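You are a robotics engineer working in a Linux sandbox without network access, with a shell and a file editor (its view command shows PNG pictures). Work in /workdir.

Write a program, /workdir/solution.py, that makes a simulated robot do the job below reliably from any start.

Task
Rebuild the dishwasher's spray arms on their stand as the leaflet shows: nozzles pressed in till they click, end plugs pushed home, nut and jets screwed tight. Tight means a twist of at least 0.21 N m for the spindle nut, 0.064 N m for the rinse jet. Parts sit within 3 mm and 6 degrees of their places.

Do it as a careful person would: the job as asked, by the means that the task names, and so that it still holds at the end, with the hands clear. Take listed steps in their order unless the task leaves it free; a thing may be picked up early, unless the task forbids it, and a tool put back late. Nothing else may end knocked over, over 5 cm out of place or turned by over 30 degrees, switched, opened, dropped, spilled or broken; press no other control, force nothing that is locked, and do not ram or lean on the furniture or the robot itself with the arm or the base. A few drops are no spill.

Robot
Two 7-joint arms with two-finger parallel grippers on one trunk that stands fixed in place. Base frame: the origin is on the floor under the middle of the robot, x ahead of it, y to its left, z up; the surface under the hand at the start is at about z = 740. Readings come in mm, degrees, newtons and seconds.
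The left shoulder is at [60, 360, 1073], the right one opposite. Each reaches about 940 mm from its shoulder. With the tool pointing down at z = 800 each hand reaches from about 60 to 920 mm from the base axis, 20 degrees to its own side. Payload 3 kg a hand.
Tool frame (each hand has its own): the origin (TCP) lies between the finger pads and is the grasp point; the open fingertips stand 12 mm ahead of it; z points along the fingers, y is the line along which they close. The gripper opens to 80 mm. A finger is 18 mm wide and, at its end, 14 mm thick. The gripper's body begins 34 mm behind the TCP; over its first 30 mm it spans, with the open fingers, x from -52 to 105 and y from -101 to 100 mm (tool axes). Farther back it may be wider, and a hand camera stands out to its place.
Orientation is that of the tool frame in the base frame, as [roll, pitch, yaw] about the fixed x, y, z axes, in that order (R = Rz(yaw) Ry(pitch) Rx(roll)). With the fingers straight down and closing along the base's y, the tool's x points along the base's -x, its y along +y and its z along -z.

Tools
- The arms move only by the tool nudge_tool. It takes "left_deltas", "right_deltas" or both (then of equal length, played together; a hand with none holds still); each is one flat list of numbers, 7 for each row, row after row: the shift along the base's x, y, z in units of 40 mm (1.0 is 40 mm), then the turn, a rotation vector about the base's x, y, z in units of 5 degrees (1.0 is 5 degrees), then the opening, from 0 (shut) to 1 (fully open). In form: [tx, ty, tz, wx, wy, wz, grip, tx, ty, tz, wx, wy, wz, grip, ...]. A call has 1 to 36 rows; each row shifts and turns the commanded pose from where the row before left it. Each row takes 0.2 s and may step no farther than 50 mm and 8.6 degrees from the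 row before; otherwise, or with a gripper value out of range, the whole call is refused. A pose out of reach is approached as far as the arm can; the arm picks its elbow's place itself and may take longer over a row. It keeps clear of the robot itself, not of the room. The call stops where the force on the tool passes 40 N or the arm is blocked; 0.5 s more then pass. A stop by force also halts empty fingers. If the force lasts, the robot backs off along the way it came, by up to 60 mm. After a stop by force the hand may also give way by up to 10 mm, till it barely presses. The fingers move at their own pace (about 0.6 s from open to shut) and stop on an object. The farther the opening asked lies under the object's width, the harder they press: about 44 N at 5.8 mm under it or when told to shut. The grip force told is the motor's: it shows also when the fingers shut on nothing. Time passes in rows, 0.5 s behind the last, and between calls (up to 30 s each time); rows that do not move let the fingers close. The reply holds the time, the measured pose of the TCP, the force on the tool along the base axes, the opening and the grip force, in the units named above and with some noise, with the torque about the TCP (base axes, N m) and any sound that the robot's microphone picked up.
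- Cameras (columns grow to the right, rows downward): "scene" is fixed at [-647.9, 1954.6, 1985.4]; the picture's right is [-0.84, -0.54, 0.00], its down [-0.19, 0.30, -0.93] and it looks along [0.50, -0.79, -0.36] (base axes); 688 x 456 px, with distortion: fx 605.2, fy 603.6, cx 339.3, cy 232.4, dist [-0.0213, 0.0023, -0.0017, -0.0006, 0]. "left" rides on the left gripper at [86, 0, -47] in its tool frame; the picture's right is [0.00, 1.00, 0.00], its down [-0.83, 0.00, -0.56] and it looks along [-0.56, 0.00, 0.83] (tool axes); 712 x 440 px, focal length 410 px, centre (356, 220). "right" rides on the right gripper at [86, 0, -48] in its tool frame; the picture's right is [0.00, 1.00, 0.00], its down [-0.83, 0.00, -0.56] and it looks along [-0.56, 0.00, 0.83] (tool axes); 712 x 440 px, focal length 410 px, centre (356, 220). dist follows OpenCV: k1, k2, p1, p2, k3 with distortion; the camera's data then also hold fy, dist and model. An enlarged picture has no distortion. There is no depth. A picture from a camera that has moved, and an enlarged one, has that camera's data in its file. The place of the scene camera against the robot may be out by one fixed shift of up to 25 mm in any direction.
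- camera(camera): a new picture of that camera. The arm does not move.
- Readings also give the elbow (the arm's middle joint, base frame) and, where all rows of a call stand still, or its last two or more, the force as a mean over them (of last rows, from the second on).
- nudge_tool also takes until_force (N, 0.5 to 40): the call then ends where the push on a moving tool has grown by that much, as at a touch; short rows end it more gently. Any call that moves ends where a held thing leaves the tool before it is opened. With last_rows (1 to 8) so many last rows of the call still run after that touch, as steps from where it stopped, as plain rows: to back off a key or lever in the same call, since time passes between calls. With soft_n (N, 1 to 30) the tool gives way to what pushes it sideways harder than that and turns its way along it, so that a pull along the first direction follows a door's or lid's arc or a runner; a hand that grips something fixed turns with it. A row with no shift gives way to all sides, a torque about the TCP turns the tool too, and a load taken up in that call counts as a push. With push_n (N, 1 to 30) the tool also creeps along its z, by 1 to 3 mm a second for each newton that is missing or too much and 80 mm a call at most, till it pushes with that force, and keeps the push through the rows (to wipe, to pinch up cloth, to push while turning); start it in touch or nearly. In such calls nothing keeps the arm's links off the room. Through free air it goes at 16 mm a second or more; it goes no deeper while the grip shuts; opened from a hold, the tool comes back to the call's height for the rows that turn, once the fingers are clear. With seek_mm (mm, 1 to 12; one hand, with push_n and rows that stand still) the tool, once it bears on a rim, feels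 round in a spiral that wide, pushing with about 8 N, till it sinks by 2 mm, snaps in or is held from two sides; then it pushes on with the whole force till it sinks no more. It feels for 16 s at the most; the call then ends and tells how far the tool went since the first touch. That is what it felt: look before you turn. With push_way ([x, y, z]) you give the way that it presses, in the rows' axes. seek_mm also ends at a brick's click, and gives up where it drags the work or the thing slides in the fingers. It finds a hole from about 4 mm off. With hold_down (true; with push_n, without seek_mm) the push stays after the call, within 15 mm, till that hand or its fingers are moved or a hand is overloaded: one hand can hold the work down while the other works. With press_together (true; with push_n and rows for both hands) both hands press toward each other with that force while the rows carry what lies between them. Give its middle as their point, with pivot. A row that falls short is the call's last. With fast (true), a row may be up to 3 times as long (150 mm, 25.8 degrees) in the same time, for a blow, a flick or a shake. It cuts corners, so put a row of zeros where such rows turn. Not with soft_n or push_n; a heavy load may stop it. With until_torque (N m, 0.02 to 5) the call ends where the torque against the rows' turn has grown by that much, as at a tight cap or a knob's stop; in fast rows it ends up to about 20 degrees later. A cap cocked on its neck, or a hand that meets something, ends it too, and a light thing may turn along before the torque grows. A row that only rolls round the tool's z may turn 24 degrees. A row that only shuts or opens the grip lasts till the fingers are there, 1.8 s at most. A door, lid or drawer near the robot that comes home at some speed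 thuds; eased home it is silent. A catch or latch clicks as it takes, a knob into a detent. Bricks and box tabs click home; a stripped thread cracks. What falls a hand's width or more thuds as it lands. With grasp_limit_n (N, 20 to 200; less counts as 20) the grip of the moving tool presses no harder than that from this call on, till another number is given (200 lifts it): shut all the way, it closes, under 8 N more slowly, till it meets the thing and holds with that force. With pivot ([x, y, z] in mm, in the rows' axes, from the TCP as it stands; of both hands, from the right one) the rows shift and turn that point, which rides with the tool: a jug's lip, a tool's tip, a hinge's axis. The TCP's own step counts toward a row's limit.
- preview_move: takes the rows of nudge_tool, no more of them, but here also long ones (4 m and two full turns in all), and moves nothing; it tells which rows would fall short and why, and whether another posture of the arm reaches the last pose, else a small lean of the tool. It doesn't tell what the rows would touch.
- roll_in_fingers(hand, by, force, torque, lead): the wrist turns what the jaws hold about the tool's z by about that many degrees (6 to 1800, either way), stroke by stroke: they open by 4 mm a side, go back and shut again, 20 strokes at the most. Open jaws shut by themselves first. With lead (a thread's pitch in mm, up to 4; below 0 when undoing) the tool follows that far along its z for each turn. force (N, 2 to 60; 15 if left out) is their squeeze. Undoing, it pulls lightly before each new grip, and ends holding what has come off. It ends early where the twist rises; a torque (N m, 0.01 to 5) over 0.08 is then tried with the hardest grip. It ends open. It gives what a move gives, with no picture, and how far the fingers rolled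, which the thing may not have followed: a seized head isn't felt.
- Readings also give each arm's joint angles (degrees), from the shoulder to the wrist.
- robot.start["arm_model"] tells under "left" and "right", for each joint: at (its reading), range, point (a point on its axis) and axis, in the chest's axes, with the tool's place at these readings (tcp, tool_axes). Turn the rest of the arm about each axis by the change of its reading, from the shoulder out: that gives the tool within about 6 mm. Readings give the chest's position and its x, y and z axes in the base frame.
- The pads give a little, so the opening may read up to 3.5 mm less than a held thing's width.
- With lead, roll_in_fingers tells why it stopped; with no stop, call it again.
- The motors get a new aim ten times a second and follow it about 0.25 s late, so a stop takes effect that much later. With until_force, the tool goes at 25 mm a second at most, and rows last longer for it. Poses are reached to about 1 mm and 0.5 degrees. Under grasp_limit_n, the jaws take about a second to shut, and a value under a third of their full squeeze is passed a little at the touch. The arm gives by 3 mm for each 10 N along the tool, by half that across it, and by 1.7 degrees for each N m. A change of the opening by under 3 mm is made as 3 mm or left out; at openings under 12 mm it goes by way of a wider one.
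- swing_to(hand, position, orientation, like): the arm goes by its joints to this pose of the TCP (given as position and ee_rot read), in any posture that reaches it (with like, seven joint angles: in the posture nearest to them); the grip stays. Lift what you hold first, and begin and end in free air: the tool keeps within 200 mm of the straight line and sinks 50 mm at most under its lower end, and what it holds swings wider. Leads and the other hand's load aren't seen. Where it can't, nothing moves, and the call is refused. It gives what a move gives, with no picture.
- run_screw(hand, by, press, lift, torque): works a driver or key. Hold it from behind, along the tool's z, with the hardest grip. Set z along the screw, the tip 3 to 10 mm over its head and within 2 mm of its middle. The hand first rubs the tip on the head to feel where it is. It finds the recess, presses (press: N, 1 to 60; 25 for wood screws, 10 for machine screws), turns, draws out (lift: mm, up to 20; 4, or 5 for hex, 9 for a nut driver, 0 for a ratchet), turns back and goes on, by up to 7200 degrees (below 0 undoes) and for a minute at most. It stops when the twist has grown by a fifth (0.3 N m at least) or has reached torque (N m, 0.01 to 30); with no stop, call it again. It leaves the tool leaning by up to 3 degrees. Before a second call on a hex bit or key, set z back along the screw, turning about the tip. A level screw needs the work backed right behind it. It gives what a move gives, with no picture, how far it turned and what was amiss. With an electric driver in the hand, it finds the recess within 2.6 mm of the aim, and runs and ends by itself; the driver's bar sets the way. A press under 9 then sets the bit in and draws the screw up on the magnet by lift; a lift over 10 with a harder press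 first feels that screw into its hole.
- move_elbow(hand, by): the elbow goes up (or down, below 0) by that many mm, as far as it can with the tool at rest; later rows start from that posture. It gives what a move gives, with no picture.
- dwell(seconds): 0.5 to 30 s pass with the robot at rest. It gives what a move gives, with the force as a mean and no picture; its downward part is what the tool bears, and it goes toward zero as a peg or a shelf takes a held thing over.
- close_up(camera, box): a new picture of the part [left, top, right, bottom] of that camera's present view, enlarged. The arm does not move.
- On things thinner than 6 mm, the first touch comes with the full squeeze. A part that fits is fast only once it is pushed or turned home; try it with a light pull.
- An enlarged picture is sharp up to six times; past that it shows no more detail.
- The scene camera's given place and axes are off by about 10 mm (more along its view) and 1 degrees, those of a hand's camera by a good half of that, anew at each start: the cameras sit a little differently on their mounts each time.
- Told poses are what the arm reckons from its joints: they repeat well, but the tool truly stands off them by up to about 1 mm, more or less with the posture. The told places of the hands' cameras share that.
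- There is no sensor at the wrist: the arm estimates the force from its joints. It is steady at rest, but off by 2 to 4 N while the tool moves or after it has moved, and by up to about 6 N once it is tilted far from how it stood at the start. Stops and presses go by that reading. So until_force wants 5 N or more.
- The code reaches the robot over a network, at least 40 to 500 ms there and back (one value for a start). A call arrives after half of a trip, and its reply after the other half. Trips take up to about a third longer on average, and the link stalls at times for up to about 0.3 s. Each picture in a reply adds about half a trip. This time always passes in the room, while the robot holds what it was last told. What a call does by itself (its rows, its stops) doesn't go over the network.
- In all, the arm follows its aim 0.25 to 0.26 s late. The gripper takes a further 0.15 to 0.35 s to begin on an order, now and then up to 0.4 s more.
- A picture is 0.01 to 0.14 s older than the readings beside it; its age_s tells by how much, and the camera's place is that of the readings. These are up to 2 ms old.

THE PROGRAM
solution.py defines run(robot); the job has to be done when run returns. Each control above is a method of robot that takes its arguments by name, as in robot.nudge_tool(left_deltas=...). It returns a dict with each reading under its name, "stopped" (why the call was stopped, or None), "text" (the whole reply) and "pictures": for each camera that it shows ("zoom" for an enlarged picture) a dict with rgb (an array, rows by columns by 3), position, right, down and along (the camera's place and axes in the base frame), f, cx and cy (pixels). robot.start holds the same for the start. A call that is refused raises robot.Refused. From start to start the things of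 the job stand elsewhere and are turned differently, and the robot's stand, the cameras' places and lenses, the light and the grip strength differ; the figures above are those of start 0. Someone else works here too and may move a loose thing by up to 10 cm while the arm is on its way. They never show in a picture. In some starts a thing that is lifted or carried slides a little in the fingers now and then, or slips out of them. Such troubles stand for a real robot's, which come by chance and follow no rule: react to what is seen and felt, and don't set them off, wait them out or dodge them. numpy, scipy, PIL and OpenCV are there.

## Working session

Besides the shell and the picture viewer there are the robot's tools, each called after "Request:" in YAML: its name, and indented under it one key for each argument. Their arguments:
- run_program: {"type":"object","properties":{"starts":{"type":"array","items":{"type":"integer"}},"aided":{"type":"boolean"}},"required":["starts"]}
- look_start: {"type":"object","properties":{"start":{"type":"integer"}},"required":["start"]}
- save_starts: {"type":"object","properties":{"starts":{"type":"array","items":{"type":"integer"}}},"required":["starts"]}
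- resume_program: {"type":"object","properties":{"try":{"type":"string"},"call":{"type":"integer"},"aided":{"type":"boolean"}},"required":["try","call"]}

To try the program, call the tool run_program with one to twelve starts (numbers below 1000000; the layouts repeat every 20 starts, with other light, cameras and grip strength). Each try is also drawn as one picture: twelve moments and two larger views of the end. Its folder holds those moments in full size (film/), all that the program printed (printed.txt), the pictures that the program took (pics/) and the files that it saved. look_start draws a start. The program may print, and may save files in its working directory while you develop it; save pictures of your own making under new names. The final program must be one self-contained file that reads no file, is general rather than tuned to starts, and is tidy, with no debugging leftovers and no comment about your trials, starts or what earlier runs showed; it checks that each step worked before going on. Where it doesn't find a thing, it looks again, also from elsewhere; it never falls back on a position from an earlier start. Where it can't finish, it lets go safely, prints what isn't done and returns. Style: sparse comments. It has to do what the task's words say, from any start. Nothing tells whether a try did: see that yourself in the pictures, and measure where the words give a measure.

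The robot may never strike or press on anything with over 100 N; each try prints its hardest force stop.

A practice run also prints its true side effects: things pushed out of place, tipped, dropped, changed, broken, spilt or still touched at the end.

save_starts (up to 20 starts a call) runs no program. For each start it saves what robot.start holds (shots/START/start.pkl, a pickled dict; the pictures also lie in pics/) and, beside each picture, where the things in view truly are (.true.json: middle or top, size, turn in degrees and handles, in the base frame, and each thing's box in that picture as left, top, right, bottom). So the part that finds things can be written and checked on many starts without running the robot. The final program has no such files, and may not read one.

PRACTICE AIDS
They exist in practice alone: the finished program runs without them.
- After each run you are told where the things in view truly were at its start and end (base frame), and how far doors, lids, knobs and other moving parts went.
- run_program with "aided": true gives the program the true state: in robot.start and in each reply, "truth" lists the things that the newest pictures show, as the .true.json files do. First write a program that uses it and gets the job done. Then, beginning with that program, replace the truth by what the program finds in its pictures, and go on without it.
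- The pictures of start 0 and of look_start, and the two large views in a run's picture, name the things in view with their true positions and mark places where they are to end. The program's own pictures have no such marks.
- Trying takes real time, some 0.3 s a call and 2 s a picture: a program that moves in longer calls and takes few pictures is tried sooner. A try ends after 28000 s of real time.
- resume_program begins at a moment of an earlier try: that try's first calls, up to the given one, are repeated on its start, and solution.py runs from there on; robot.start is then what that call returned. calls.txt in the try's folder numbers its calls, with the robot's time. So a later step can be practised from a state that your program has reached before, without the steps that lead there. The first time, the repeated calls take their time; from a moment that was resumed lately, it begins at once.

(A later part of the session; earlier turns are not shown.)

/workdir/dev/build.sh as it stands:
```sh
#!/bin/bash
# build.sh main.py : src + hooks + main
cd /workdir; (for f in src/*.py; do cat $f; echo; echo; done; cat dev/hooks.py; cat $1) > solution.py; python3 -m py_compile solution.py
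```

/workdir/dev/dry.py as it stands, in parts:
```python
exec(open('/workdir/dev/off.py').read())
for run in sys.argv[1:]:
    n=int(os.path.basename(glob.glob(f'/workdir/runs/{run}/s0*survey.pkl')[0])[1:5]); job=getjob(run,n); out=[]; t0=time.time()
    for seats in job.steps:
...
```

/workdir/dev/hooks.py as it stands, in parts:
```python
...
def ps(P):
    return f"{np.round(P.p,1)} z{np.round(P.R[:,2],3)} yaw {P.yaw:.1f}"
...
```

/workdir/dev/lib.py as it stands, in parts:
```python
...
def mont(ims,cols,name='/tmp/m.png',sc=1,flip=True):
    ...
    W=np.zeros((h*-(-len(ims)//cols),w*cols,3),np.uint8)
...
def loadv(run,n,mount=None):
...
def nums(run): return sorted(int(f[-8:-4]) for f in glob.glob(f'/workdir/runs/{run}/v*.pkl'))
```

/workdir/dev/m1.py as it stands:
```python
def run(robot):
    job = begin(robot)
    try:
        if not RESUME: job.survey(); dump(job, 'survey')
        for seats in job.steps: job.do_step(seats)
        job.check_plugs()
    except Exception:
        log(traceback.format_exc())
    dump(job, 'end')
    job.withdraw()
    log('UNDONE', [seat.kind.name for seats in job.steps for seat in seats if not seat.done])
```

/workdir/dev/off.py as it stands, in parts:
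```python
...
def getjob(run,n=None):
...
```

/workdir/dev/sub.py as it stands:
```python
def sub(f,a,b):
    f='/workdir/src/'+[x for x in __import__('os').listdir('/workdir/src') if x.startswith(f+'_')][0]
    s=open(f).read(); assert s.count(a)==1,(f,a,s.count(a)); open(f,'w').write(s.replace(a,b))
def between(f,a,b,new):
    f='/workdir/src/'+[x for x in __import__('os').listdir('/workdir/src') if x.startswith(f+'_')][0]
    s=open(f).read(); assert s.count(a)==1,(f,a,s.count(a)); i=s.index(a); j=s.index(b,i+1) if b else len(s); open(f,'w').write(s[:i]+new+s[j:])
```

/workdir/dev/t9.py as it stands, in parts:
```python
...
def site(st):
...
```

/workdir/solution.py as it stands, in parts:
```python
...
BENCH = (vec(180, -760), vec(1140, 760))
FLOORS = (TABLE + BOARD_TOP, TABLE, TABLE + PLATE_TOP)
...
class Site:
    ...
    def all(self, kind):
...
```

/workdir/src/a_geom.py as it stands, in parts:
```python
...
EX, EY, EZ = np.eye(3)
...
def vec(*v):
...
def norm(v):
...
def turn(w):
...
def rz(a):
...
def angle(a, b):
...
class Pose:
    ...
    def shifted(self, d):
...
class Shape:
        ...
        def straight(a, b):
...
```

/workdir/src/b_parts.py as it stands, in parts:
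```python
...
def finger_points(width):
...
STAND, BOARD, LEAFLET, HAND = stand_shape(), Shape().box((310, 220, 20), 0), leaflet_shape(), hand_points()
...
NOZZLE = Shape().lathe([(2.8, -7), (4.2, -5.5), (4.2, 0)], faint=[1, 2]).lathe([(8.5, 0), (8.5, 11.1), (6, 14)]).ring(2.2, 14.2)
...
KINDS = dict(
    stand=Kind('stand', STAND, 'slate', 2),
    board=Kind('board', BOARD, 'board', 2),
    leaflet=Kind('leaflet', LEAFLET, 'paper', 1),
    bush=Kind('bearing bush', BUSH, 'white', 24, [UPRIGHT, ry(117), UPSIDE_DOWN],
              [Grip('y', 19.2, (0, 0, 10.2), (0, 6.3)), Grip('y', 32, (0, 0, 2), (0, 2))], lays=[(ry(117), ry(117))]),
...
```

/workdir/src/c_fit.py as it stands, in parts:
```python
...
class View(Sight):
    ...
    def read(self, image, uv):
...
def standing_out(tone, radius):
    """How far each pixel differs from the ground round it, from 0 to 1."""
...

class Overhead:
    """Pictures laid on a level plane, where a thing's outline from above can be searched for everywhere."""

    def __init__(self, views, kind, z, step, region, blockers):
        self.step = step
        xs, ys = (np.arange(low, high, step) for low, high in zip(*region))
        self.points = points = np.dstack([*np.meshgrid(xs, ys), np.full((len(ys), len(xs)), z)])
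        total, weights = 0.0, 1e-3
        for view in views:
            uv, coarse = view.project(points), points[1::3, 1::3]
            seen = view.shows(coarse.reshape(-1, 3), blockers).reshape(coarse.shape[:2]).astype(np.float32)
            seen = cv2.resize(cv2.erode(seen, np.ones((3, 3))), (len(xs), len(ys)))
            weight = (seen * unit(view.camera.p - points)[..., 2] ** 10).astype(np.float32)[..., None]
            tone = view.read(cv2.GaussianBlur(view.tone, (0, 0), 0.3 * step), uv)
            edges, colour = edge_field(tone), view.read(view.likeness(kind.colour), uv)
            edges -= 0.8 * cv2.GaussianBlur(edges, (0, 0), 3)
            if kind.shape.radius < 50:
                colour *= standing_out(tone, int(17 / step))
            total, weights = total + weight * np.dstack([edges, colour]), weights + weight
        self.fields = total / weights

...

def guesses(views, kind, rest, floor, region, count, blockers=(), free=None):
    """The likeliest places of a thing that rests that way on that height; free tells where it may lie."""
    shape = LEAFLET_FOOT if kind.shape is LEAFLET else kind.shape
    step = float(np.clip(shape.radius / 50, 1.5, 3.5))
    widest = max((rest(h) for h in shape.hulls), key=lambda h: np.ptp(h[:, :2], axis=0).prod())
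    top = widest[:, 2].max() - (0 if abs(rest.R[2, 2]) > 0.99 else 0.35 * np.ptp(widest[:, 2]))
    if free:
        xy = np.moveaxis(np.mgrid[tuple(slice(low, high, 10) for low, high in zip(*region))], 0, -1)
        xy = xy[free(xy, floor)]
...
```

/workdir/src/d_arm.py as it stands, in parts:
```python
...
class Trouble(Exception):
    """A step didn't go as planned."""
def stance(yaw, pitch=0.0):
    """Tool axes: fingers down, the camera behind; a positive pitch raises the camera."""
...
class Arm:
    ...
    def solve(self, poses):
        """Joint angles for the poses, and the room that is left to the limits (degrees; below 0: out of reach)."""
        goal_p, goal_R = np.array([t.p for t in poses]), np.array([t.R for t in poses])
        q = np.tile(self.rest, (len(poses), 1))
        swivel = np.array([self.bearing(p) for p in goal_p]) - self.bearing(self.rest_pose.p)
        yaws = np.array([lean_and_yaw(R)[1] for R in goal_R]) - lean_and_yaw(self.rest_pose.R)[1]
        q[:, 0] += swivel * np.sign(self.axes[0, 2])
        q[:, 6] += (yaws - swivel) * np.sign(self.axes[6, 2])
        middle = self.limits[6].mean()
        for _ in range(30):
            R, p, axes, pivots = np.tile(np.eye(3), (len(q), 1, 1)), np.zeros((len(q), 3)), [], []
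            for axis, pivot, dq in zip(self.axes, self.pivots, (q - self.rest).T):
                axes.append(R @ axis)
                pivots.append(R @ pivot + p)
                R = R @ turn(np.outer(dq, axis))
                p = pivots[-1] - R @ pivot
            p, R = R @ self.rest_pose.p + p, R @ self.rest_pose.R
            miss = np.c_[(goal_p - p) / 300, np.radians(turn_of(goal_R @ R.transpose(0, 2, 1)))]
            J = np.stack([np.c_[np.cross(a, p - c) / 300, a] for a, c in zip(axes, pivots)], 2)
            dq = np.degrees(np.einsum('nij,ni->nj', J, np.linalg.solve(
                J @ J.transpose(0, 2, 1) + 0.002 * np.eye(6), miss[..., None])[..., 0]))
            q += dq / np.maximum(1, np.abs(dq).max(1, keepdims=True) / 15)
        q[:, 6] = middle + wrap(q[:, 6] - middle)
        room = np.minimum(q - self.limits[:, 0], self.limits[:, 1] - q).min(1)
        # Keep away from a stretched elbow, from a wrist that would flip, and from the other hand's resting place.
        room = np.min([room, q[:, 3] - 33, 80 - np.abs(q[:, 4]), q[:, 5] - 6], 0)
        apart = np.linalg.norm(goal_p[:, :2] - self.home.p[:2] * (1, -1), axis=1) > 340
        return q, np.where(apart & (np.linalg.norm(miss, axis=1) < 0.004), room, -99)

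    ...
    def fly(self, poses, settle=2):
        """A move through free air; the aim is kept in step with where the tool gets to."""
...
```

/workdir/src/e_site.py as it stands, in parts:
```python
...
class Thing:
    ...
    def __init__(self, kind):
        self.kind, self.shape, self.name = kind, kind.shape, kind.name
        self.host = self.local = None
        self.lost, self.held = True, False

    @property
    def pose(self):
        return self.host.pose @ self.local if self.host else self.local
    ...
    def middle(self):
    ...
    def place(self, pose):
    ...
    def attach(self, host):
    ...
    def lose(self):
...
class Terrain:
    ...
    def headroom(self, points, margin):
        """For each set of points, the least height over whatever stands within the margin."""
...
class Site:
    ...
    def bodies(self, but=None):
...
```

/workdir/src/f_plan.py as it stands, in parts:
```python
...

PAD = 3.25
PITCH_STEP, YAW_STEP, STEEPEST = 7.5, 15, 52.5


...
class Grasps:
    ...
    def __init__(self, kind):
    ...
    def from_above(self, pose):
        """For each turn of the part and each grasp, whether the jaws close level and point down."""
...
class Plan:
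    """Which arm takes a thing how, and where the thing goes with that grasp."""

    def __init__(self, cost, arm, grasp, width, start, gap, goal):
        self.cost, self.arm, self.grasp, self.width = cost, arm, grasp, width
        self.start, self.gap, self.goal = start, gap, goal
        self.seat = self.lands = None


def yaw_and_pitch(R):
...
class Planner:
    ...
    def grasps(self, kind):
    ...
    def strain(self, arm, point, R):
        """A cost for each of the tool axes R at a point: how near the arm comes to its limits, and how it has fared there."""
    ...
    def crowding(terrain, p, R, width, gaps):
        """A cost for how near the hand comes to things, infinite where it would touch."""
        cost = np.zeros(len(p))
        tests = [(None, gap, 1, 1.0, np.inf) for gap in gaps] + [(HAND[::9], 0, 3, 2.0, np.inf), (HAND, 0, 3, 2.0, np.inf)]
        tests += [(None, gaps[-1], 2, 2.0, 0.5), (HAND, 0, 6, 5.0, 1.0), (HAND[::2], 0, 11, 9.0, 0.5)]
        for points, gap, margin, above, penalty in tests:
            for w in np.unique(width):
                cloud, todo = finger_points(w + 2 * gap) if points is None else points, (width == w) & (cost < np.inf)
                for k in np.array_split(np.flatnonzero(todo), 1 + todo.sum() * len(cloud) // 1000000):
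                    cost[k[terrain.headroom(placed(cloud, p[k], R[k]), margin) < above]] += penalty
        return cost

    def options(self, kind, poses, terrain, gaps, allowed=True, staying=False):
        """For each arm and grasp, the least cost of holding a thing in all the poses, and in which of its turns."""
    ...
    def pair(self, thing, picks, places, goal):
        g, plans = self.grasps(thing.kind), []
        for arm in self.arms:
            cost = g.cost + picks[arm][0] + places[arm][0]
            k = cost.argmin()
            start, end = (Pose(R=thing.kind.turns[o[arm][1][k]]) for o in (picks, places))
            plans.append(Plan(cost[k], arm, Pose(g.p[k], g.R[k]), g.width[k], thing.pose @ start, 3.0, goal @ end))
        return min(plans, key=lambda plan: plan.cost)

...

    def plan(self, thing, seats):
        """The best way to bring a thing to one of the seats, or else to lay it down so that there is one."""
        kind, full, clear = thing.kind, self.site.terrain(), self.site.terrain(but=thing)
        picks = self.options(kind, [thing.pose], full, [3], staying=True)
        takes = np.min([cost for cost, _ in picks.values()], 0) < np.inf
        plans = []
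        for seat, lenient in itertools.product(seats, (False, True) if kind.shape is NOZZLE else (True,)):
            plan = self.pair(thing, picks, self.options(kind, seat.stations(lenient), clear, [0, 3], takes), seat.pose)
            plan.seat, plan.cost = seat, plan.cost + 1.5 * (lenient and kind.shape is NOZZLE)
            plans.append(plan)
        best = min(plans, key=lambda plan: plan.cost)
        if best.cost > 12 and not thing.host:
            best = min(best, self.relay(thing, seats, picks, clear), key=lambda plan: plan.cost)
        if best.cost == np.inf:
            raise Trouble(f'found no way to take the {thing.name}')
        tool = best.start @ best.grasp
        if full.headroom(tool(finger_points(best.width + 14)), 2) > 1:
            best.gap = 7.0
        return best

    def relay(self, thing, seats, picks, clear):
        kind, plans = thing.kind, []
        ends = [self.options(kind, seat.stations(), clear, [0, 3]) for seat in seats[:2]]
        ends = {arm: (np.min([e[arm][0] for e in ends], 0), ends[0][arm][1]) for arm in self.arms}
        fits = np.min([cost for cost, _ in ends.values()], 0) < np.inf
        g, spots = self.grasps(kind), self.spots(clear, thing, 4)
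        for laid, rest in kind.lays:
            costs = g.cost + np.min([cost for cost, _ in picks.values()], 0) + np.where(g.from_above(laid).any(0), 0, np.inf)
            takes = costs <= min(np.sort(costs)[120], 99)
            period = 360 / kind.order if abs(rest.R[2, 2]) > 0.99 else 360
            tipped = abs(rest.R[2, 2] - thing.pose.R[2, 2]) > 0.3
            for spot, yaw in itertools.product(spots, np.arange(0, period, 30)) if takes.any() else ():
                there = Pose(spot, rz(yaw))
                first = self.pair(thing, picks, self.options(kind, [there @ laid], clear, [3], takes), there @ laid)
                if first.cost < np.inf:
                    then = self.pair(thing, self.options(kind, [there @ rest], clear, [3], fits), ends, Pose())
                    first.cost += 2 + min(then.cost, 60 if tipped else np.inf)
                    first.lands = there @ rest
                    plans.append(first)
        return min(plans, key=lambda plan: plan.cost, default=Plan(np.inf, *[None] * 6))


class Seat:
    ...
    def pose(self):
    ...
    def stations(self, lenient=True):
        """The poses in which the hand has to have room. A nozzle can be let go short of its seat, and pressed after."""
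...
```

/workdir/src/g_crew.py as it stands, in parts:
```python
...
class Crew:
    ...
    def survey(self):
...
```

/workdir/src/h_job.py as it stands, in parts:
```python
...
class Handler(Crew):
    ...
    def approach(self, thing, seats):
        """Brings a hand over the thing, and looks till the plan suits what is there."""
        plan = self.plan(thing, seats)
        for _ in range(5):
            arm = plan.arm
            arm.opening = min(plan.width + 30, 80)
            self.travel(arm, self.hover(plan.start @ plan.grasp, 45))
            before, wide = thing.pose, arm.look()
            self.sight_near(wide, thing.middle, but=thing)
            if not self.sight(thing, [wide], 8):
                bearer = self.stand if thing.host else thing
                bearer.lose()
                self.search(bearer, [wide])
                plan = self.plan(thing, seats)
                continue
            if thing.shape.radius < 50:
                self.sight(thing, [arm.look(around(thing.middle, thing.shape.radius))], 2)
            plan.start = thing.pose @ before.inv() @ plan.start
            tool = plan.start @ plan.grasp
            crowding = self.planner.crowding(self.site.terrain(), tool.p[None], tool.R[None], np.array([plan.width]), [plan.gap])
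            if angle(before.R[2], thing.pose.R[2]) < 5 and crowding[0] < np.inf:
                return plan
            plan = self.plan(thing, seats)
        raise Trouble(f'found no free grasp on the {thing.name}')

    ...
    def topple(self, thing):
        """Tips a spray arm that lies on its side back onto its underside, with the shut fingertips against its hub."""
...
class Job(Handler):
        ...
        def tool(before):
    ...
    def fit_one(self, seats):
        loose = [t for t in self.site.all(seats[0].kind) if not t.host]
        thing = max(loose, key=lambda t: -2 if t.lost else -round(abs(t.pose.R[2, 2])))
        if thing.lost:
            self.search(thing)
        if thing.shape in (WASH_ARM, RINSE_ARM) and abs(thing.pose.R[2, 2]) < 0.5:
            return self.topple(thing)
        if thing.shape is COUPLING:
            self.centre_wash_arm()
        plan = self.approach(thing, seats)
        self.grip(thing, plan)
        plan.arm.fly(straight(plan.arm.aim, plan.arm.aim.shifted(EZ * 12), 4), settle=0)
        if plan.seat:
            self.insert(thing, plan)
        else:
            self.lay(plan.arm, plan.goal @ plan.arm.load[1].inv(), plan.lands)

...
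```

View /tmp/m.png

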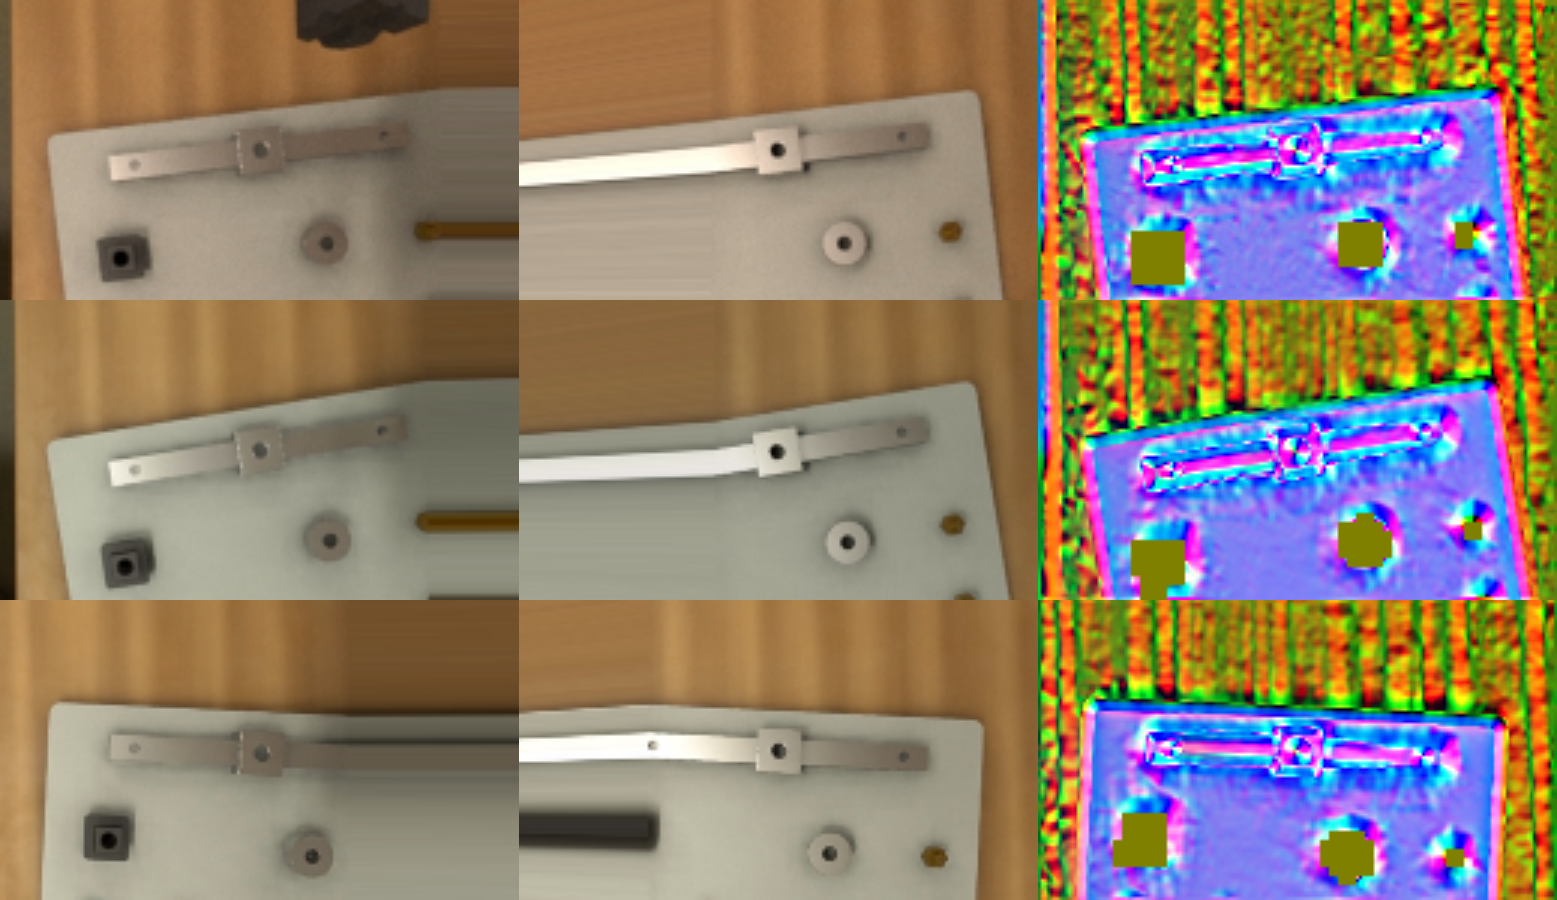

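```bash
cd /workdir; cat > /tmp/b.py <<'E'
exec(open('/workdir/dev/off.py').read())
src=open('/workdir/src/c_fit.py').read(); i=src.index('class Overhead'); j=src.index('def guesses'); base=src[i:j]
old="""            if kind.shape.radius < 50:
                colour *= standing_out(tone, int(17 / step))
"""
variants={'none':base.replace(old,"            colour *= 0\n"),'out':base.replace(old,"            colour *= standing_out(tone, int(40 / step))\n"),'half':base.replace(old,"            colour *= 0.5*standing_out(tone, int(40 / step))\n")}
for s in (0,1,2,3,4,5,6,7,8,10):
    run=f'025_start{s}'; f=glob.glob(f'runs/{run}/s0*survey.pkl')[0]; job=getjob(run,int(os.path.basename(f)[1:5]))
    ns=nums(run)[:16]; V=[]
    for k in ns[:4]+ns[8:12]:
        v=loadv(run,k); a=job.arms[v.side=='left']; v.camera=v.tool@a.mount; v.cast=a.cast; V.append(v)
    out=[]
    for key in ('wash','rinse'):
        tr=[t for v in V for t in v.truth if key+' arm' in t['name']][0]
        th=job.site.all(KINDS[key])[0]; th.lost=True
        terrain=job.site.terrain(); tall=[(a,b) for a,b in job.site.bodies() if a is not BOARD]
        for name,code in variants.items():
            exec(code)
            d=[norm(g.p[:2]-tr['centre'][:2]) for g in guesses(V,th.kind,th.kind.rests[0],FLOORS[0],BENCH,12,tall,terrain.level_with)]
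            out.append(f"{key}/{name}:{next((k for k,x in enumerate(d) if x<6),None)}of{len(d)}")
    print(s,*out,flush=True)
E
python3 /tmp/b.py
```

```text
0 wash/none:0of12 wash/out:0of12 wash/half:0of12 rinse/none:0of12 rinse/out:8of12 rinse/half:0of12
1 wash/none:0of12 wash/out:0of12 wash/half:0of12 rinse/none:0of12 rinse/out:Noneof12 rinse/half:0of12
2 wash/none:0of12 wash/out:1of12 wash/half:0of12 rinse/none:0of12 rinse/out:7of12 rinse/half:0of12
3 wash/none:0of12 wash/out:0of12 wash/half:0of12 rinse/none:0of12 rinse/out:0of12 rinse/half:0of12
4 wash/none:0of12 wash/out:0of12 wash/half:0of12 rinse/none:0of12 rinse/out:2of12 rinse/half:0of12
5 wash/none:0of12 wash/out:0of12 wash/half:0of12 rinse/none:0of12 rinse/out:Noneof12 rinse/half:1of12
6 wash/none:0of12 wash/out:0of12 wash/half:0of12 rinse/none:0of12 rinse/out:4of12 rinse/half:0of12
7 wash/none:0of12 wash/out:0of12 wash/half:0of12 rinse/none:0of12 rinse/out:Noneof12 rinse/half:1of12
8 wash/none:0of12 wash/out:0of12 wash/half:0of12 rinse/none:0of12 rinse/out:2of12 rinse/half:0of12
10 wash/none:0of12 wash/out:0of12 wash/half:0of12 rinse/none:0of12 rinse/out:0of12 rinse/half:0of12
```

```bash
cd /workdir; python3 - <<'E'
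exec(open('/workdir/dev/sub.py').read())
sub('c',"""                colour *= standing_out(tone, int(17 / step))
""","""                colour *= standing_out(tone, int(17 / step))
            elif kind.grips:
                colour *= 0.25 * standing_out(tone, int(40 / step))
""")
E
cat > /tmp/b.py <<'E'
exec(open('/workdir/dev/off.py').read())
run='025_start8'; f=glob.glob(f'runs/{run}/s0*survey.pkl')[0]; job=getjob(run,int(os.path.basename(f)[1:5]))
T=job.site.terrain(); 
for t in job.site.things:
    if t.shape is NOZZLE or t.shape is BOARD:
        print(t.name,t.middle,t.pose.R[:,2], t.pose.yaw)
        if t.shape is NOZZLE:
            o=job.planner.options(t.kind,[t.pose],T,[3]); print('    ',[(round(float((c+job.planner.grasps(t.kind).cost).min()),1),int((c<99).sum())) for c,_ in o.values()])
v=loadv(run,nums(run)[8]); mont([v.rgb],1,sc=1.6)
E
python3 /tmp/b.py; dev/lg 025_start8 | grep -E "plan|TROUBLE" | cut -c1-200 | head
```

```text
board [645.4  400.27 749.9 ] [0. 0. 1.] -0.2140946556739485
board [ 632.44 -269.84  749.99] [0. 0. 1.] 17.45345482335023
blue nozzle [467.16 369.57 748.5 ] [0.45 0.89 0.  ] 63.050514475546755
     [(inf, 0), (inf, 0)]
blue nozzle [472.15 345.18 748.5 ] [-0.98 -0.18  0.  ] -169.61430009813927
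     [(inf, 0), (inf, 0)]
blue nozzle [682.14 281.16 748.48] [ 0.95 -0.3   0.  ] -17.253975608525227
     [(inf, 0), (4.6, 98)]
blue nozzle [560.84 527.3  748.5 ] [ 0.1 -1.   0. ] -84.32554482809955
     [(inf, 0), (1.0, 594)]
red nozzle [644.9  405.36 763.5 ] [0. 0. 1.] 0.0
     [(inf, 0), (1.3, 206)]
red nozzle [513.24 279.42 748.5 ] [ 1.   -0.09  0.  ] -5.056587279020561
     [(1.4, 1036), (1.6, 1680)]
[40 90s] plan bearing bush right 4.3 final [ 506.08 -251.82  760.  ] [-0. 38.] [625.03  66.37 768.98] [120.  37.] [ 3.95  0.   19.46] 19.2 7.0
[75 179s] plan wash arm left 0.9 final [644.62 475.12 759.99] [-0.  7.] [627.35  67.03 773.19] [15.  8.] [33.76  0.   14.8 ] 36 7.0
[108 248s] plan blue nozzle left 10.4 RELAY [465.58 366.45 748.5 ] [-27. -30.] [535.  450.  768.4] [-30.  15.] [  1.84 -13.2    3.6 ] 21.2 7.0
[114 272s] plan blue nozzle left 9.5 RELAY [463.95 365.22 748.47] [-31.   7.] [535.   450.   768.22] [-30.   7.] [9.11 3.66 3.6 ] 21.2 3.0
[119 284s] plan blue nozzle left 9.9 RELAY [464.45 365.06 748.46] [-29. -30.] [535.   455.   768.21] [-30.  15.] [  4.28 -11.35   3.6 ] 21.2 7.0
[125 302s] plan blue nozzle left 10.3 RELAY [465.19 364.11 748.48] [-27. -30.] [540.   445.   768.29] [-30.  15.] [-13.2   -1.84   3.6 ] 21.2 7.0
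[131 320s] plan blue nozzle left 10.0 RELAY [464.96 364.09 748.48] [-29. -30.] [540.   445.   768.32] [-30.  15.] [  4.28 -11.35   3.6 ] 21.2 3.0
[137 339s] plan blue nozzle left 10.3 RELAY [465.64 364.09 748.49] [-28. -30.] [540.   445.   768.31] [-30.  15.] [  1.84 -13.2    3.6 ] 21.2 7.0
[139 339s] TROUBLE found no free grasp on the blue nozzle
[142 357s] plan blue nozzle left 10.3 RELAY [465.64 364.09 748.49] [-28. -30.] [540.   445.   768.31] [-30.  15.] [  1.84 -13.2    3.6 ] 21.2 7.0
```

View /tmp/m.png

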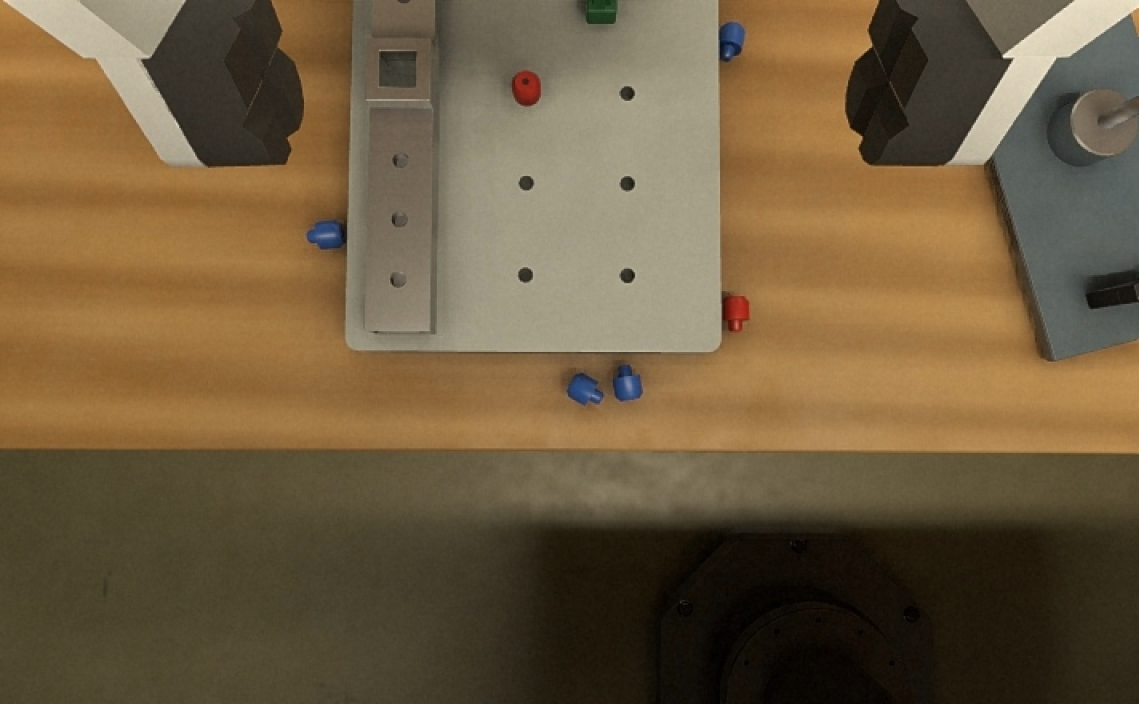

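```bash
cd /workdir; python3 - <<'E'
exec(open('/workdir/dev/sub.py').read())
sub('f',"tests = [(None, gap, 1, 1.0, np.inf) for gap in gaps]","tests = [(None, gap, int(gap != TIGHT), 1.0, np.inf) for gap in gaps]")
sub('f',"PAD = 3.25\n","PAD = 3.25\nGAP, TIGHT = 3.0, 1.5\n")
between('f',"    def plan(self, thing, seats):","    def relay(",'''    def plan(self, thing, seats):
        """The best way to bring a thing to one of the seats, or else to lay it down so that there is one."""
        kind, full, clear = thing.kind, self.site.terrain(), self.site.terrain(but=thing)
        for gap in (GAP, TIGHT):
            picks = self.options(kind, [thing.pose], full, [gap], staying=True)
            takes = np.min([cost for cost, _ in picks.values()], 0) < np.inf
            plans = []
            for seat, lenient in itertools.product(seats, (False, True) if kind.shape is NOZZLE else (True,)):
                plan = self.pair(thing, picks, self.options(kind, seat.stations(lenient), clear, [0, GAP], takes), seat.pose)
                plan.seat, plan.cost = seat, plan.cost + 1.5 * (lenient and kind.shape is NOZZLE)
                plans.append(plan)
            best = min(plans, key=lambda plan: plan.cost)
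            if best.cost > 12 and takes.any() and not thing.host:
                best = min(best, self.relay(thing, seats, picks, clear), key=lambda plan: plan.cost)
            if best.cost < np.inf:
                roomy = full.headroom((best.start @ best.grasp)(finger_points(best.width + 14)), 2) > 1
                best.gap = 7.0 if roomy else gap
                return best
        raise Trouble(f'found no way to take the {thing.name}')

''')
s=open('/workdir/src/f_plan.py').read()
s=s.replace("clear, [0, 3])","clear, [0, GAP])").replace("clear, [3], ","clear, [GAP], ").replace("thing.pose @ start, 3.0, goal @ end)","thing.pose @ start, goal @ end)")
s=s.replace("def __init__(self, cost, arm, grasp, width, start, gap, goal):","def __init__(self, cost, arm=None, grasp=None, width=None, start=None, goal=None):").replace("self.start, self.gap, self.goal = start, gap, goal","self.start, self.goal, self.gap = start, goal, GAP").replace("Plan(np.inf, *[None] * 6)","Plan(np.inf)")
open('/workdir/src/f_plan.py','w').write(s)
sub('e',"        self.lost, self.held = True, False\n\n    @property\n    def pose","        self.lost, self.held, self.snags = True, False, 0\n\n    @property\n    def pose")
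sub('h',"""        thing = max(loose, key=lambda t: -2 if t.lost else -round(abs(t.pose.R[2, 2])))
""","""        # Lying parts go first, as the hand needs the most room for them; one that gave trouble waits its turn.
        thing = min(loose, key=lambda t: (t.snags, 2 if t.lost else round(abs(t.pose.R[2, 2]))))
        thing.snags += 1
""")
sub('h',"""        plan.arm.fly(straight(plan.arm.aim, plan.arm.aim.shifted(EZ * 12), 4), settle=0)
""","""        thing.snags = 0
        plan.arm.fly(straight(plan.arm.aim, plan.arm.aim.shifted(EZ * 12), 4), settle=0)
""")
sub('h',"""            if angle(before.R[2], thing.pose.R[2]) < 5 and crowding[0] < np.inf:
                return plan
""","""            if angle(before.R[2], thing.pose.R[2]) < 5 and crowding[0] < np.inf:
                return plan
""")
E
python3 dev/dry.py 025_start8; sed -n '/def approach/,/def grip/p' src/h_job.py
```

```text
025_start8 75 s bear:r4[38, 37] wash:l1 NONE blue:r7[38, -53] blue:l12R(550,335) blue:l7[45, -45] blue:l12R(550,335) blue:r10[52, -37] red:r9R(515,190) red:l6[38, -52] red:l2 plug:l5R(535,340)[-15, 45] plug:l1 plug:l5R(775,335)[-15, 45] plug:l1 squa:r1 rins:r0 thru:r3 spin:r1 rins:r1 rins:r1
    def approach(self, thing, seats):
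        """Brings a hand over the thing, and looks till the plan suits what is there."""
        plan = self.plan(thing, seats)
        for _ in range(5):
            arm = plan.arm
            arm.opening = min(plan.width + 30, 80)
            self.travel(arm, self.hover(plan.start @ plan.grasp, 45))
            before, wide = thing.pose, arm.look()
            self.sight_near(wide, thing.middle, but=thing)
            if not self.sight(thing, [wide], 8):
                bearer = self.stand if thing.host else thing
                bearer.lose()
                self.search(bearer, [wide])
                plan = self.plan(thing, seats)
                continue
            if thing.shape.radius < 50:
                self.sight(thing, [arm.look(around(thing.middle, thing.shape.radius))], 2)
            plan.start = thing.pose @ before.inv() @ plan.start
            tool = plan.start @ plan.grasp
            crowding = self.planner.crowding(self.site.terrain(), tool.p[None], tool.R[None], np.array([plan.width]), [plan.gap])
            if angle(before.R[2], thing.pose.R[2]) < 5 and crowding[0] < np.inf:
                return plan
            plan = self.plan(thing, seats)
        raise Trouble(f'found no free grasp on the {thing.name}')

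    def grip(self, thing, plan):
```

```bash
cd /workdir; cat > /tmp/b.py <<'E'
exec(open('/workdir/dev/off.py').read())
run='025_start8'; job=getjob(run,108)
T=job.site.terrain(); P=job.planner
for t in job.site.things:
    if t.shape is NOZZLE and t.middle[0]<480:
        print(t.name,t.middle,t.pose.R[:,2], t.pose.yaw)
        g=P.grasps(t.kind); s,k=np.nonzero(g.from_above(t.pose)); R=t.pose.R@g.turns[s]@g.R[k]; p=t.pose(np.einsum('nij,nj->ni',g.turns[s],g.p[k]))
        for gap in (3,1.5):
            c=P.crowding(T,p,R,g.width[k],[gap]); ok=c<np.inf
            st=P.strain(job.arms[1],t.middle,R)
            y,pi=yaw_and_pitch(R[ok]); print('  gap',gap,ok.sum(),(ok&(st<99)).sum(),sorted({(round(a/5)*5,round(b/7.5),w,float(np.round(x,1))) for a,b,w,x in zip(y,pi,g.width[k][ok].tolist(),st[ok])})[:60])
E
python3 /tmp/b.py
```

```text
blue nozzle [467.16 369.57 748.5 ] [0.45 0.89 0.  ] 63.050514475546755
  gap 3 436 0 [(-25, -4, 21.2, inf), (-25, -3, 21.2, inf), (-25, -2, 21.2, inf), (155, 2, 21.2, inf), (155, 3, 21.2, inf), (155, 4, 21.2, inf), (155, 5, 21.2, inf), (155, 6, 21.2, inf), (155, 7, 21.2, inf)]
  gap 1.5 860 0 [(-25, -4, 21.2, inf), (-25, -3, 21.2, inf), (-25, -2, 21.2, inf), (-25, -1, 21.2, inf), (-25, 0, 21.2, inf), (155, 0, 21.2, inf), (155, 1, 21.2, inf), (155, 2, 21.2, inf), (155, 3, 21.2, inf), (155, 4, 21.2, inf), (155, 5, 21.2, inf), (155, 6, 21.2, inf), (155, 7, 21.2, inf)]
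blue nozzle [472.15 345.18 748.5 ] [-0.98 -0.18  0.  ] -169.61430009813927
  gap 3 0 0 []
  gap 1.5 0 0 []
```

```bash
cd /workdir; cat > /tmp/b.py <<'E'
exec(open('/workdir/dev/off.py').read())
run='025_start8'; job=getjob(run,108); arm=job.arms[1]
for pt in (vec(467,369,748),vec(380,250,748),vec(290,284,748),vec(550,369,748)):
  for y,p in ((-25,-30),(-25,-15),(-25,0),(-25,15),(155,0),(155,15),(155,30),(90,0),(90,20),(90,45),(-90,0)):
    S=stance(y,p); q,r=arm.solve([Pose(pt-8*S[:,2]+6*EZ,S)]); print(pt,y,p,np.round(q[0]),np.round(r))
E
python3 /tmp/b.py; dev/lg 025_start8 108 | grep -A3 "grip blue" | head; grep -B3 -m1 "grip blue" runs/025_start8/log.txt | cut -c1-260
```

```text
[467. 369. 748.] -25 -30 [  12.   22.  -10.  146.  136.   21. -156.] [-56.]
[467. 369. 748.] -25 -15 [-36.  29.  38. 155.  39. -16. -68.] [-22.]
[467. 369. 748.] -25 0 [ -5.  21.   2. 152.  -7.   7. -21.] [1.]
[467. 369. 748.] -25 15 [ -6.  22.   5. 143. -17.  30. -10.] [24.]
[467. 369. 748.] 155 0 [  -5.   21.    2.  152.   -7.    7. -201.] [1.]
[467. 369. 748.] 155 15 [-35.  29.  37. 155.  38. -16. 113.] [-22.]
[467. 369. 748.] 155 30 [ 12.  22. -10. 146. 136.  21.  24.] [-56.]
[467. 369. 748.] 90 0 [ -5.  21.   2. 152.  -7.   7.  94.] [1.]
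[467. 369. 748.] 90 20 [ -9.  21.   7. 146.  53.  22.  36.] [16.]
[467. 369. 748.] 90 45 [ -9.  27.  -5. 138.  65.  52.  17.] [15.]
[467. 369. 748.] -90 0 [ -5.  21.   2. 152.  -7.   7. -86.] [1.]
[380. 250. 748.] -25 -30 [ 28.  38. -13. 170. -12. -58.   4.] [-64.]
[380. 250. 748.] -25 -15 [ 11.  23.   7. 169.   1. -27.  -9.] [-33.]
[380. 250. 748.] -25 0 [ 17.  16.   0. 164.  -6.   0.  -1.] [-6.]
[380. 250. 748.] -25 15 [ 13.  17.   5. 155.  -8.  24.   1.] [18.]
[380. 250. 748.] 155 0 [  17.   16.   -0.  164.   -6.    0. -181.] [-6.]
[380. 250. 748.] 155 15 [  11.   23.    7.  169.    1.  -27. -189.] [-33.]
[380. 250. 748.] 155 30 [  28.   38.  -12.  170.  -12.  -58. -176.] [-64.]
[380. 250. 748.] 90 0 [ 17.  16.  -0. 164.  -7.   0. 114.] [-6.]
[380. 250. 748.] 90 20 [ 23.  17.  -1. 155.  89.  19.  24.] [-9.]
[380. 250. 748.] 90 45 [ 23.  21. -18. 154.  91.  51.   8.] [-11.]
[380. 250. 748.] -90 0 [ 17.  16.   0. 164.  -6.   0. -67.] [-6.]
[290. 284. 748.] -25 -30 [ 34.  53. -16. 178. -11. -81.   7.] [-87.]
[290. 284. 748.] -25 -15 [ 30.  29. -15. 181. -13. -45.   3.] [-51.]
[290. 284. 748.] -25 0 [ 15.  13.   5. 179.   5. -12. -11.] [-18.]
[290. 284. 748.] -25 15 [ 12.  10.   4. 171. -12.  14.   3.] [3.]
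[290. 284. 748.] 155 0 [  15.   13.    5.  179.    5.  -12. -191.] [-18.]
[290. 284. 748.] 155 15 [  30.   29.  -15.  181.  -13.  -45. -177.] [-51.]
[290. 284. 748.] 155 30 [  34.   53.  -15.  178.  -11.  -81. -173.] [-87.]
[290. 284. 748.] 90 0 [ 15.  13.   5. 179.   6. -12. 104.] [-18.]
[290. 284. 748.] 90 20 [ 56.  13. -33. 168. 106.  26.   9.] [-26.]
[290. 284. 748.] 90 45 [ 36.  20. -35. 166.  93.  56.  -3.] [-13.]
[290. 284. 748.] -90 0 [ 15.  13.   5. 179.   5. -12. -76.] [-18.]
[550. 369. 748.] -25 -30 [ -11.   30.   12.  130.  131.    9. -156.] [-51.]
[550. 369. 748.] -25 -15 [-18.  29.  19. 143.  24.  -5. -52.] [-11.]
[550. 369. 748.] -25 0 [ -5.  27.   3. 137.  -6.  16. -22.] [10.]
[550. 369. 748.] -25 15 [ -5.  30.   5. 127. -14.  38. -13.] [32.]
[550. 369. 748.] 155 0 [  -5.   27.    3.  137.   -6.   16. -202.] [7.]
[550. 369. 748.] 155 15 [-18.  29.  18. 143.  23.  -5. 129.] [-11.]
[550. 369. 748.] 155 30 [-11.  30.  12. 130. 131.   9.  24.] [-51.]
[550. 369. 748.] 90 0 [ -5.  27.   3. 137.  -6.  16.  93.] [10.]
[550. 369. 748.] 90 20 [-12.  28.   8. 133.  39.  26.  49.] [20.]
[550. 369. 748.] 90 45 [-14.  34.   0. 124.  59.  53.  27.] [21.]
[550. 369. 748.] -90 0 [ -5.  27.   3. 137.  -6.  16. -87.] [10.]
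[229 585s] grip blue nozzle 20.2 21.2 [0.17 0.43 0.5  0.14 0.04 0.45]
[230 585s]    hyp [-0.03 -0.03 -0.17  0.    0.    0.  ] 0.54
[230 585s]    hyp [-0.73  0.14  0.1   0.    0.    0.  ] 0.55
[230 585s]    hyp [ -0.59   0.13  -0.03  -0.04 -30.     0.01] 0.55
--
[246 619s] grip blue nozzle 15.4 17.0 [ 0.19  0.02 -0.48 -0.05  0.11 -0.13]
[247 619s]    hyp [ 0.11  0.15  0.38 -0.   -0.   -0.  ] 0.71
[247 619s]    hyp [ 0.84  0.11 -0.17 -0.   -0.   -0.  ] 0.7
[247 619s]    hyp [ 0.58  0.13  0.02  0.03 -0.41 -0.03] 0.72
[227 582s]   . nudge_tool {'left_deltas': 3} [462.6, 369.5, 754.3] [179.6, -7.2, 150.5] F[1.4, 0.7, 0.6] T[0.08, 0.22, 0.09] w26.9 g0.2 q[-3, 22, 0, 148, -16, 16, -17] head pan, tilt: [1.7, 47.1]
[228 584s]   . nudge_tool {'left_deltas': 3} [462.8, 370.7, 755.5] [179.9, -7.6, 151.0] F[0.5, 0.7, -0.5] T[0.09, 0.01, 0.03] w26.9 g0.1 q[-3, 22, 1, 148, -15, 17, -17] head pan, tilt: [1.7, 47.1]
[229 585s]   . nudge_tool {'left_deltas': 2} [462.8, 370.7, 755.4] [179.9, -7.6, 151.0] F[0.6, 0.7, -0.5] T[0.05, 0.02, 0.03] w20.2 g44.4 q[-3, 22, 1, 148, -15, 17, -17] head pan, tilt: [1.7, 47.1]
[229 585s] grip blue nozzle 20.2 21.2 [0.17 0.43 0.5  0.14 0.04 0.45]
```

```bash
cd /workdir; python3 - <<'E'
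exec(open('/workdir/dev/sub.py').read())
sub('d',"room = np.min([room, q[:, 3] - 33, 80 - np.abs(q[:, 4]), q[:, 5] - 6], 0)","room = np.min([room, q[:, 3] - 33, 84 - np.abs(q[:, 4]), q[:, 5] * np.cos(np.radians(q[:, 4])) + 1], 0)")
E
ls -d runs/*start1[346]* | tr '\n' ' '; ls runs/*/s0*survey.pkl | grep -v 025; (python3 dev/dry.py 025_start{8,10} > /tmp/d1 2>&1 &  python3 dev/dry.py $(ls runs/*start16/s0*survey.pkl | tail -1 | cut -d/ -f2) 025_start3 > /tmp/d2 2>&1; wait); cat /tmp/d1 /tmp/d2
```

```text
runs/006_start13 runs/006_start14 runs/006_start16 runs/007_start14 runs/008_start14 runs/009_start14 runs/010_start14 runs/011_start14 runs/012_start14 runs/013_start14 runs/014_start14 runs/015_start14 runs/016_start14 runs/017_start14 runs/018_start14 runs/019_start14 runs/020_start14 runs/021_start14 runs/022_start14 runs/023_start14 runs/024_start14 runs/008_start14/s0040_survey.pkl
runs/009_start14/s0040_survey.pkl
runs/010_start14/s0040_survey.pkl
runs/011_start14/s0040_survey.pkl
runs/012_start14/s0040_survey.pkl
runs/013_start14/s0040_survey.pkl
runs/013_start3/s0040_survey.pkl
runs/014_start14/s0040_survey.pkl
runs/014_start3/s0040_survey.pkl
025_start8 145 s bear:r4[38, 37] wash:l1 blue:l12R(535,450) blue:l6[-38, 52] blue:r8[38, -53] blue:l12R(570,200) blue:l6[38, -52] blue:l11R(735,470) blue:l10[-37, 53]s red:l9R(625,205) red:l6[38, -52] red:l2 plug:l5R(560,450)[-15, 45] plug:l1 plug:l5R(775,335)[-15, 45] plug:l1 squa:r1 rins:r0 thru:r3 spin:r1 rins:r1 rins:r1
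025_start10 71 s bear:r4[38, 37] wash:l1 blue:r8[38, -52] blue:r9R(690,5) blue:l6[37, -53] blue:l12R(480,500) blue:l6[45, -45] blue:l2 red:l12R(485,510) red:l6[37, -53] red:l2 plug:l5R(575,380)[-15, 45] plug:l1 plug:l5R(580,380)[-15, 45] plug:l1 squa:l1 rins:r0 thru:r3 spin:r1 rins:r1 rins:r1
025_start3 140 s bear:r4[38, 37] wash:l1 blue:l9R(650,110) blue:l6[38, -53] blue:l2 blue:l2 blue:l2 red:r8R(645,0) red:l7[45, -45] red:r2 plug:l6R(645,0)[-15, 45] plug:r1 plug:l6R(540,330)[-15, 45] plug:l1 squa:l1 rins:r0 thru:l3 spin:r1 rins:r1 rins:r1ls: cannot access 'runs/*start16/s0*survey.pkl': No such file or directory
```

```bash
cd /workdir; python3 - <<'E'
exec(open('/workdir/dev/sub.py').read())
sub('h',"""            tool = plan.start @ plan.grasp
            crowding = self.planner.crowding(self.site.terrain(), tool.p[None], tool.R[None], np.array([plan.width]), [plan.gap])
            if angle(before.R[2], thing.pose.R[2]) < 5 and crowding[0] < np.inf:
                return plan
""","""            tool, terrain = plan.start @ plan.grasp, self.site.terrain()
            for plan.gap in (plan.gap, GAP, TIGHT) if angle(before.R[2], thing.pose.R[2]) < 5 else ():
                if self.planner.crowding(terrain, tool.p[None], tool.R[None], np.array([plan.width]), [plan.gap])[0] < np.inf:
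                    return plan
""")
E
dev/build.sh dev/m1.py; cat > /tmp/b.py <<'E'
exec(open('/workdir/dev/off.py').read())
job=getjob('025_start3',100)
for th in (job.wash,job.site.all(KINDS['rinse'])[0]):
    th.attach(None); th.place(Pose((620,-60,740),rz(30))@th.kind.rests[1])
    class Stop(Exception): pass
    def travel(arm,p): print(arm.side,ps(p)); raise Stop
    job.travel=travel
    try: job.topple(th)
    except Stop: pass
    th.lose()
E
python3 /tmp/b.py
```

```text
left [641.5 -97.2 840. ] z[ 0.  0. -1.] yaw -60.0
left [635.5 -86.8 835.8] z[ 0.  0. -1.] yaw -60.0
```

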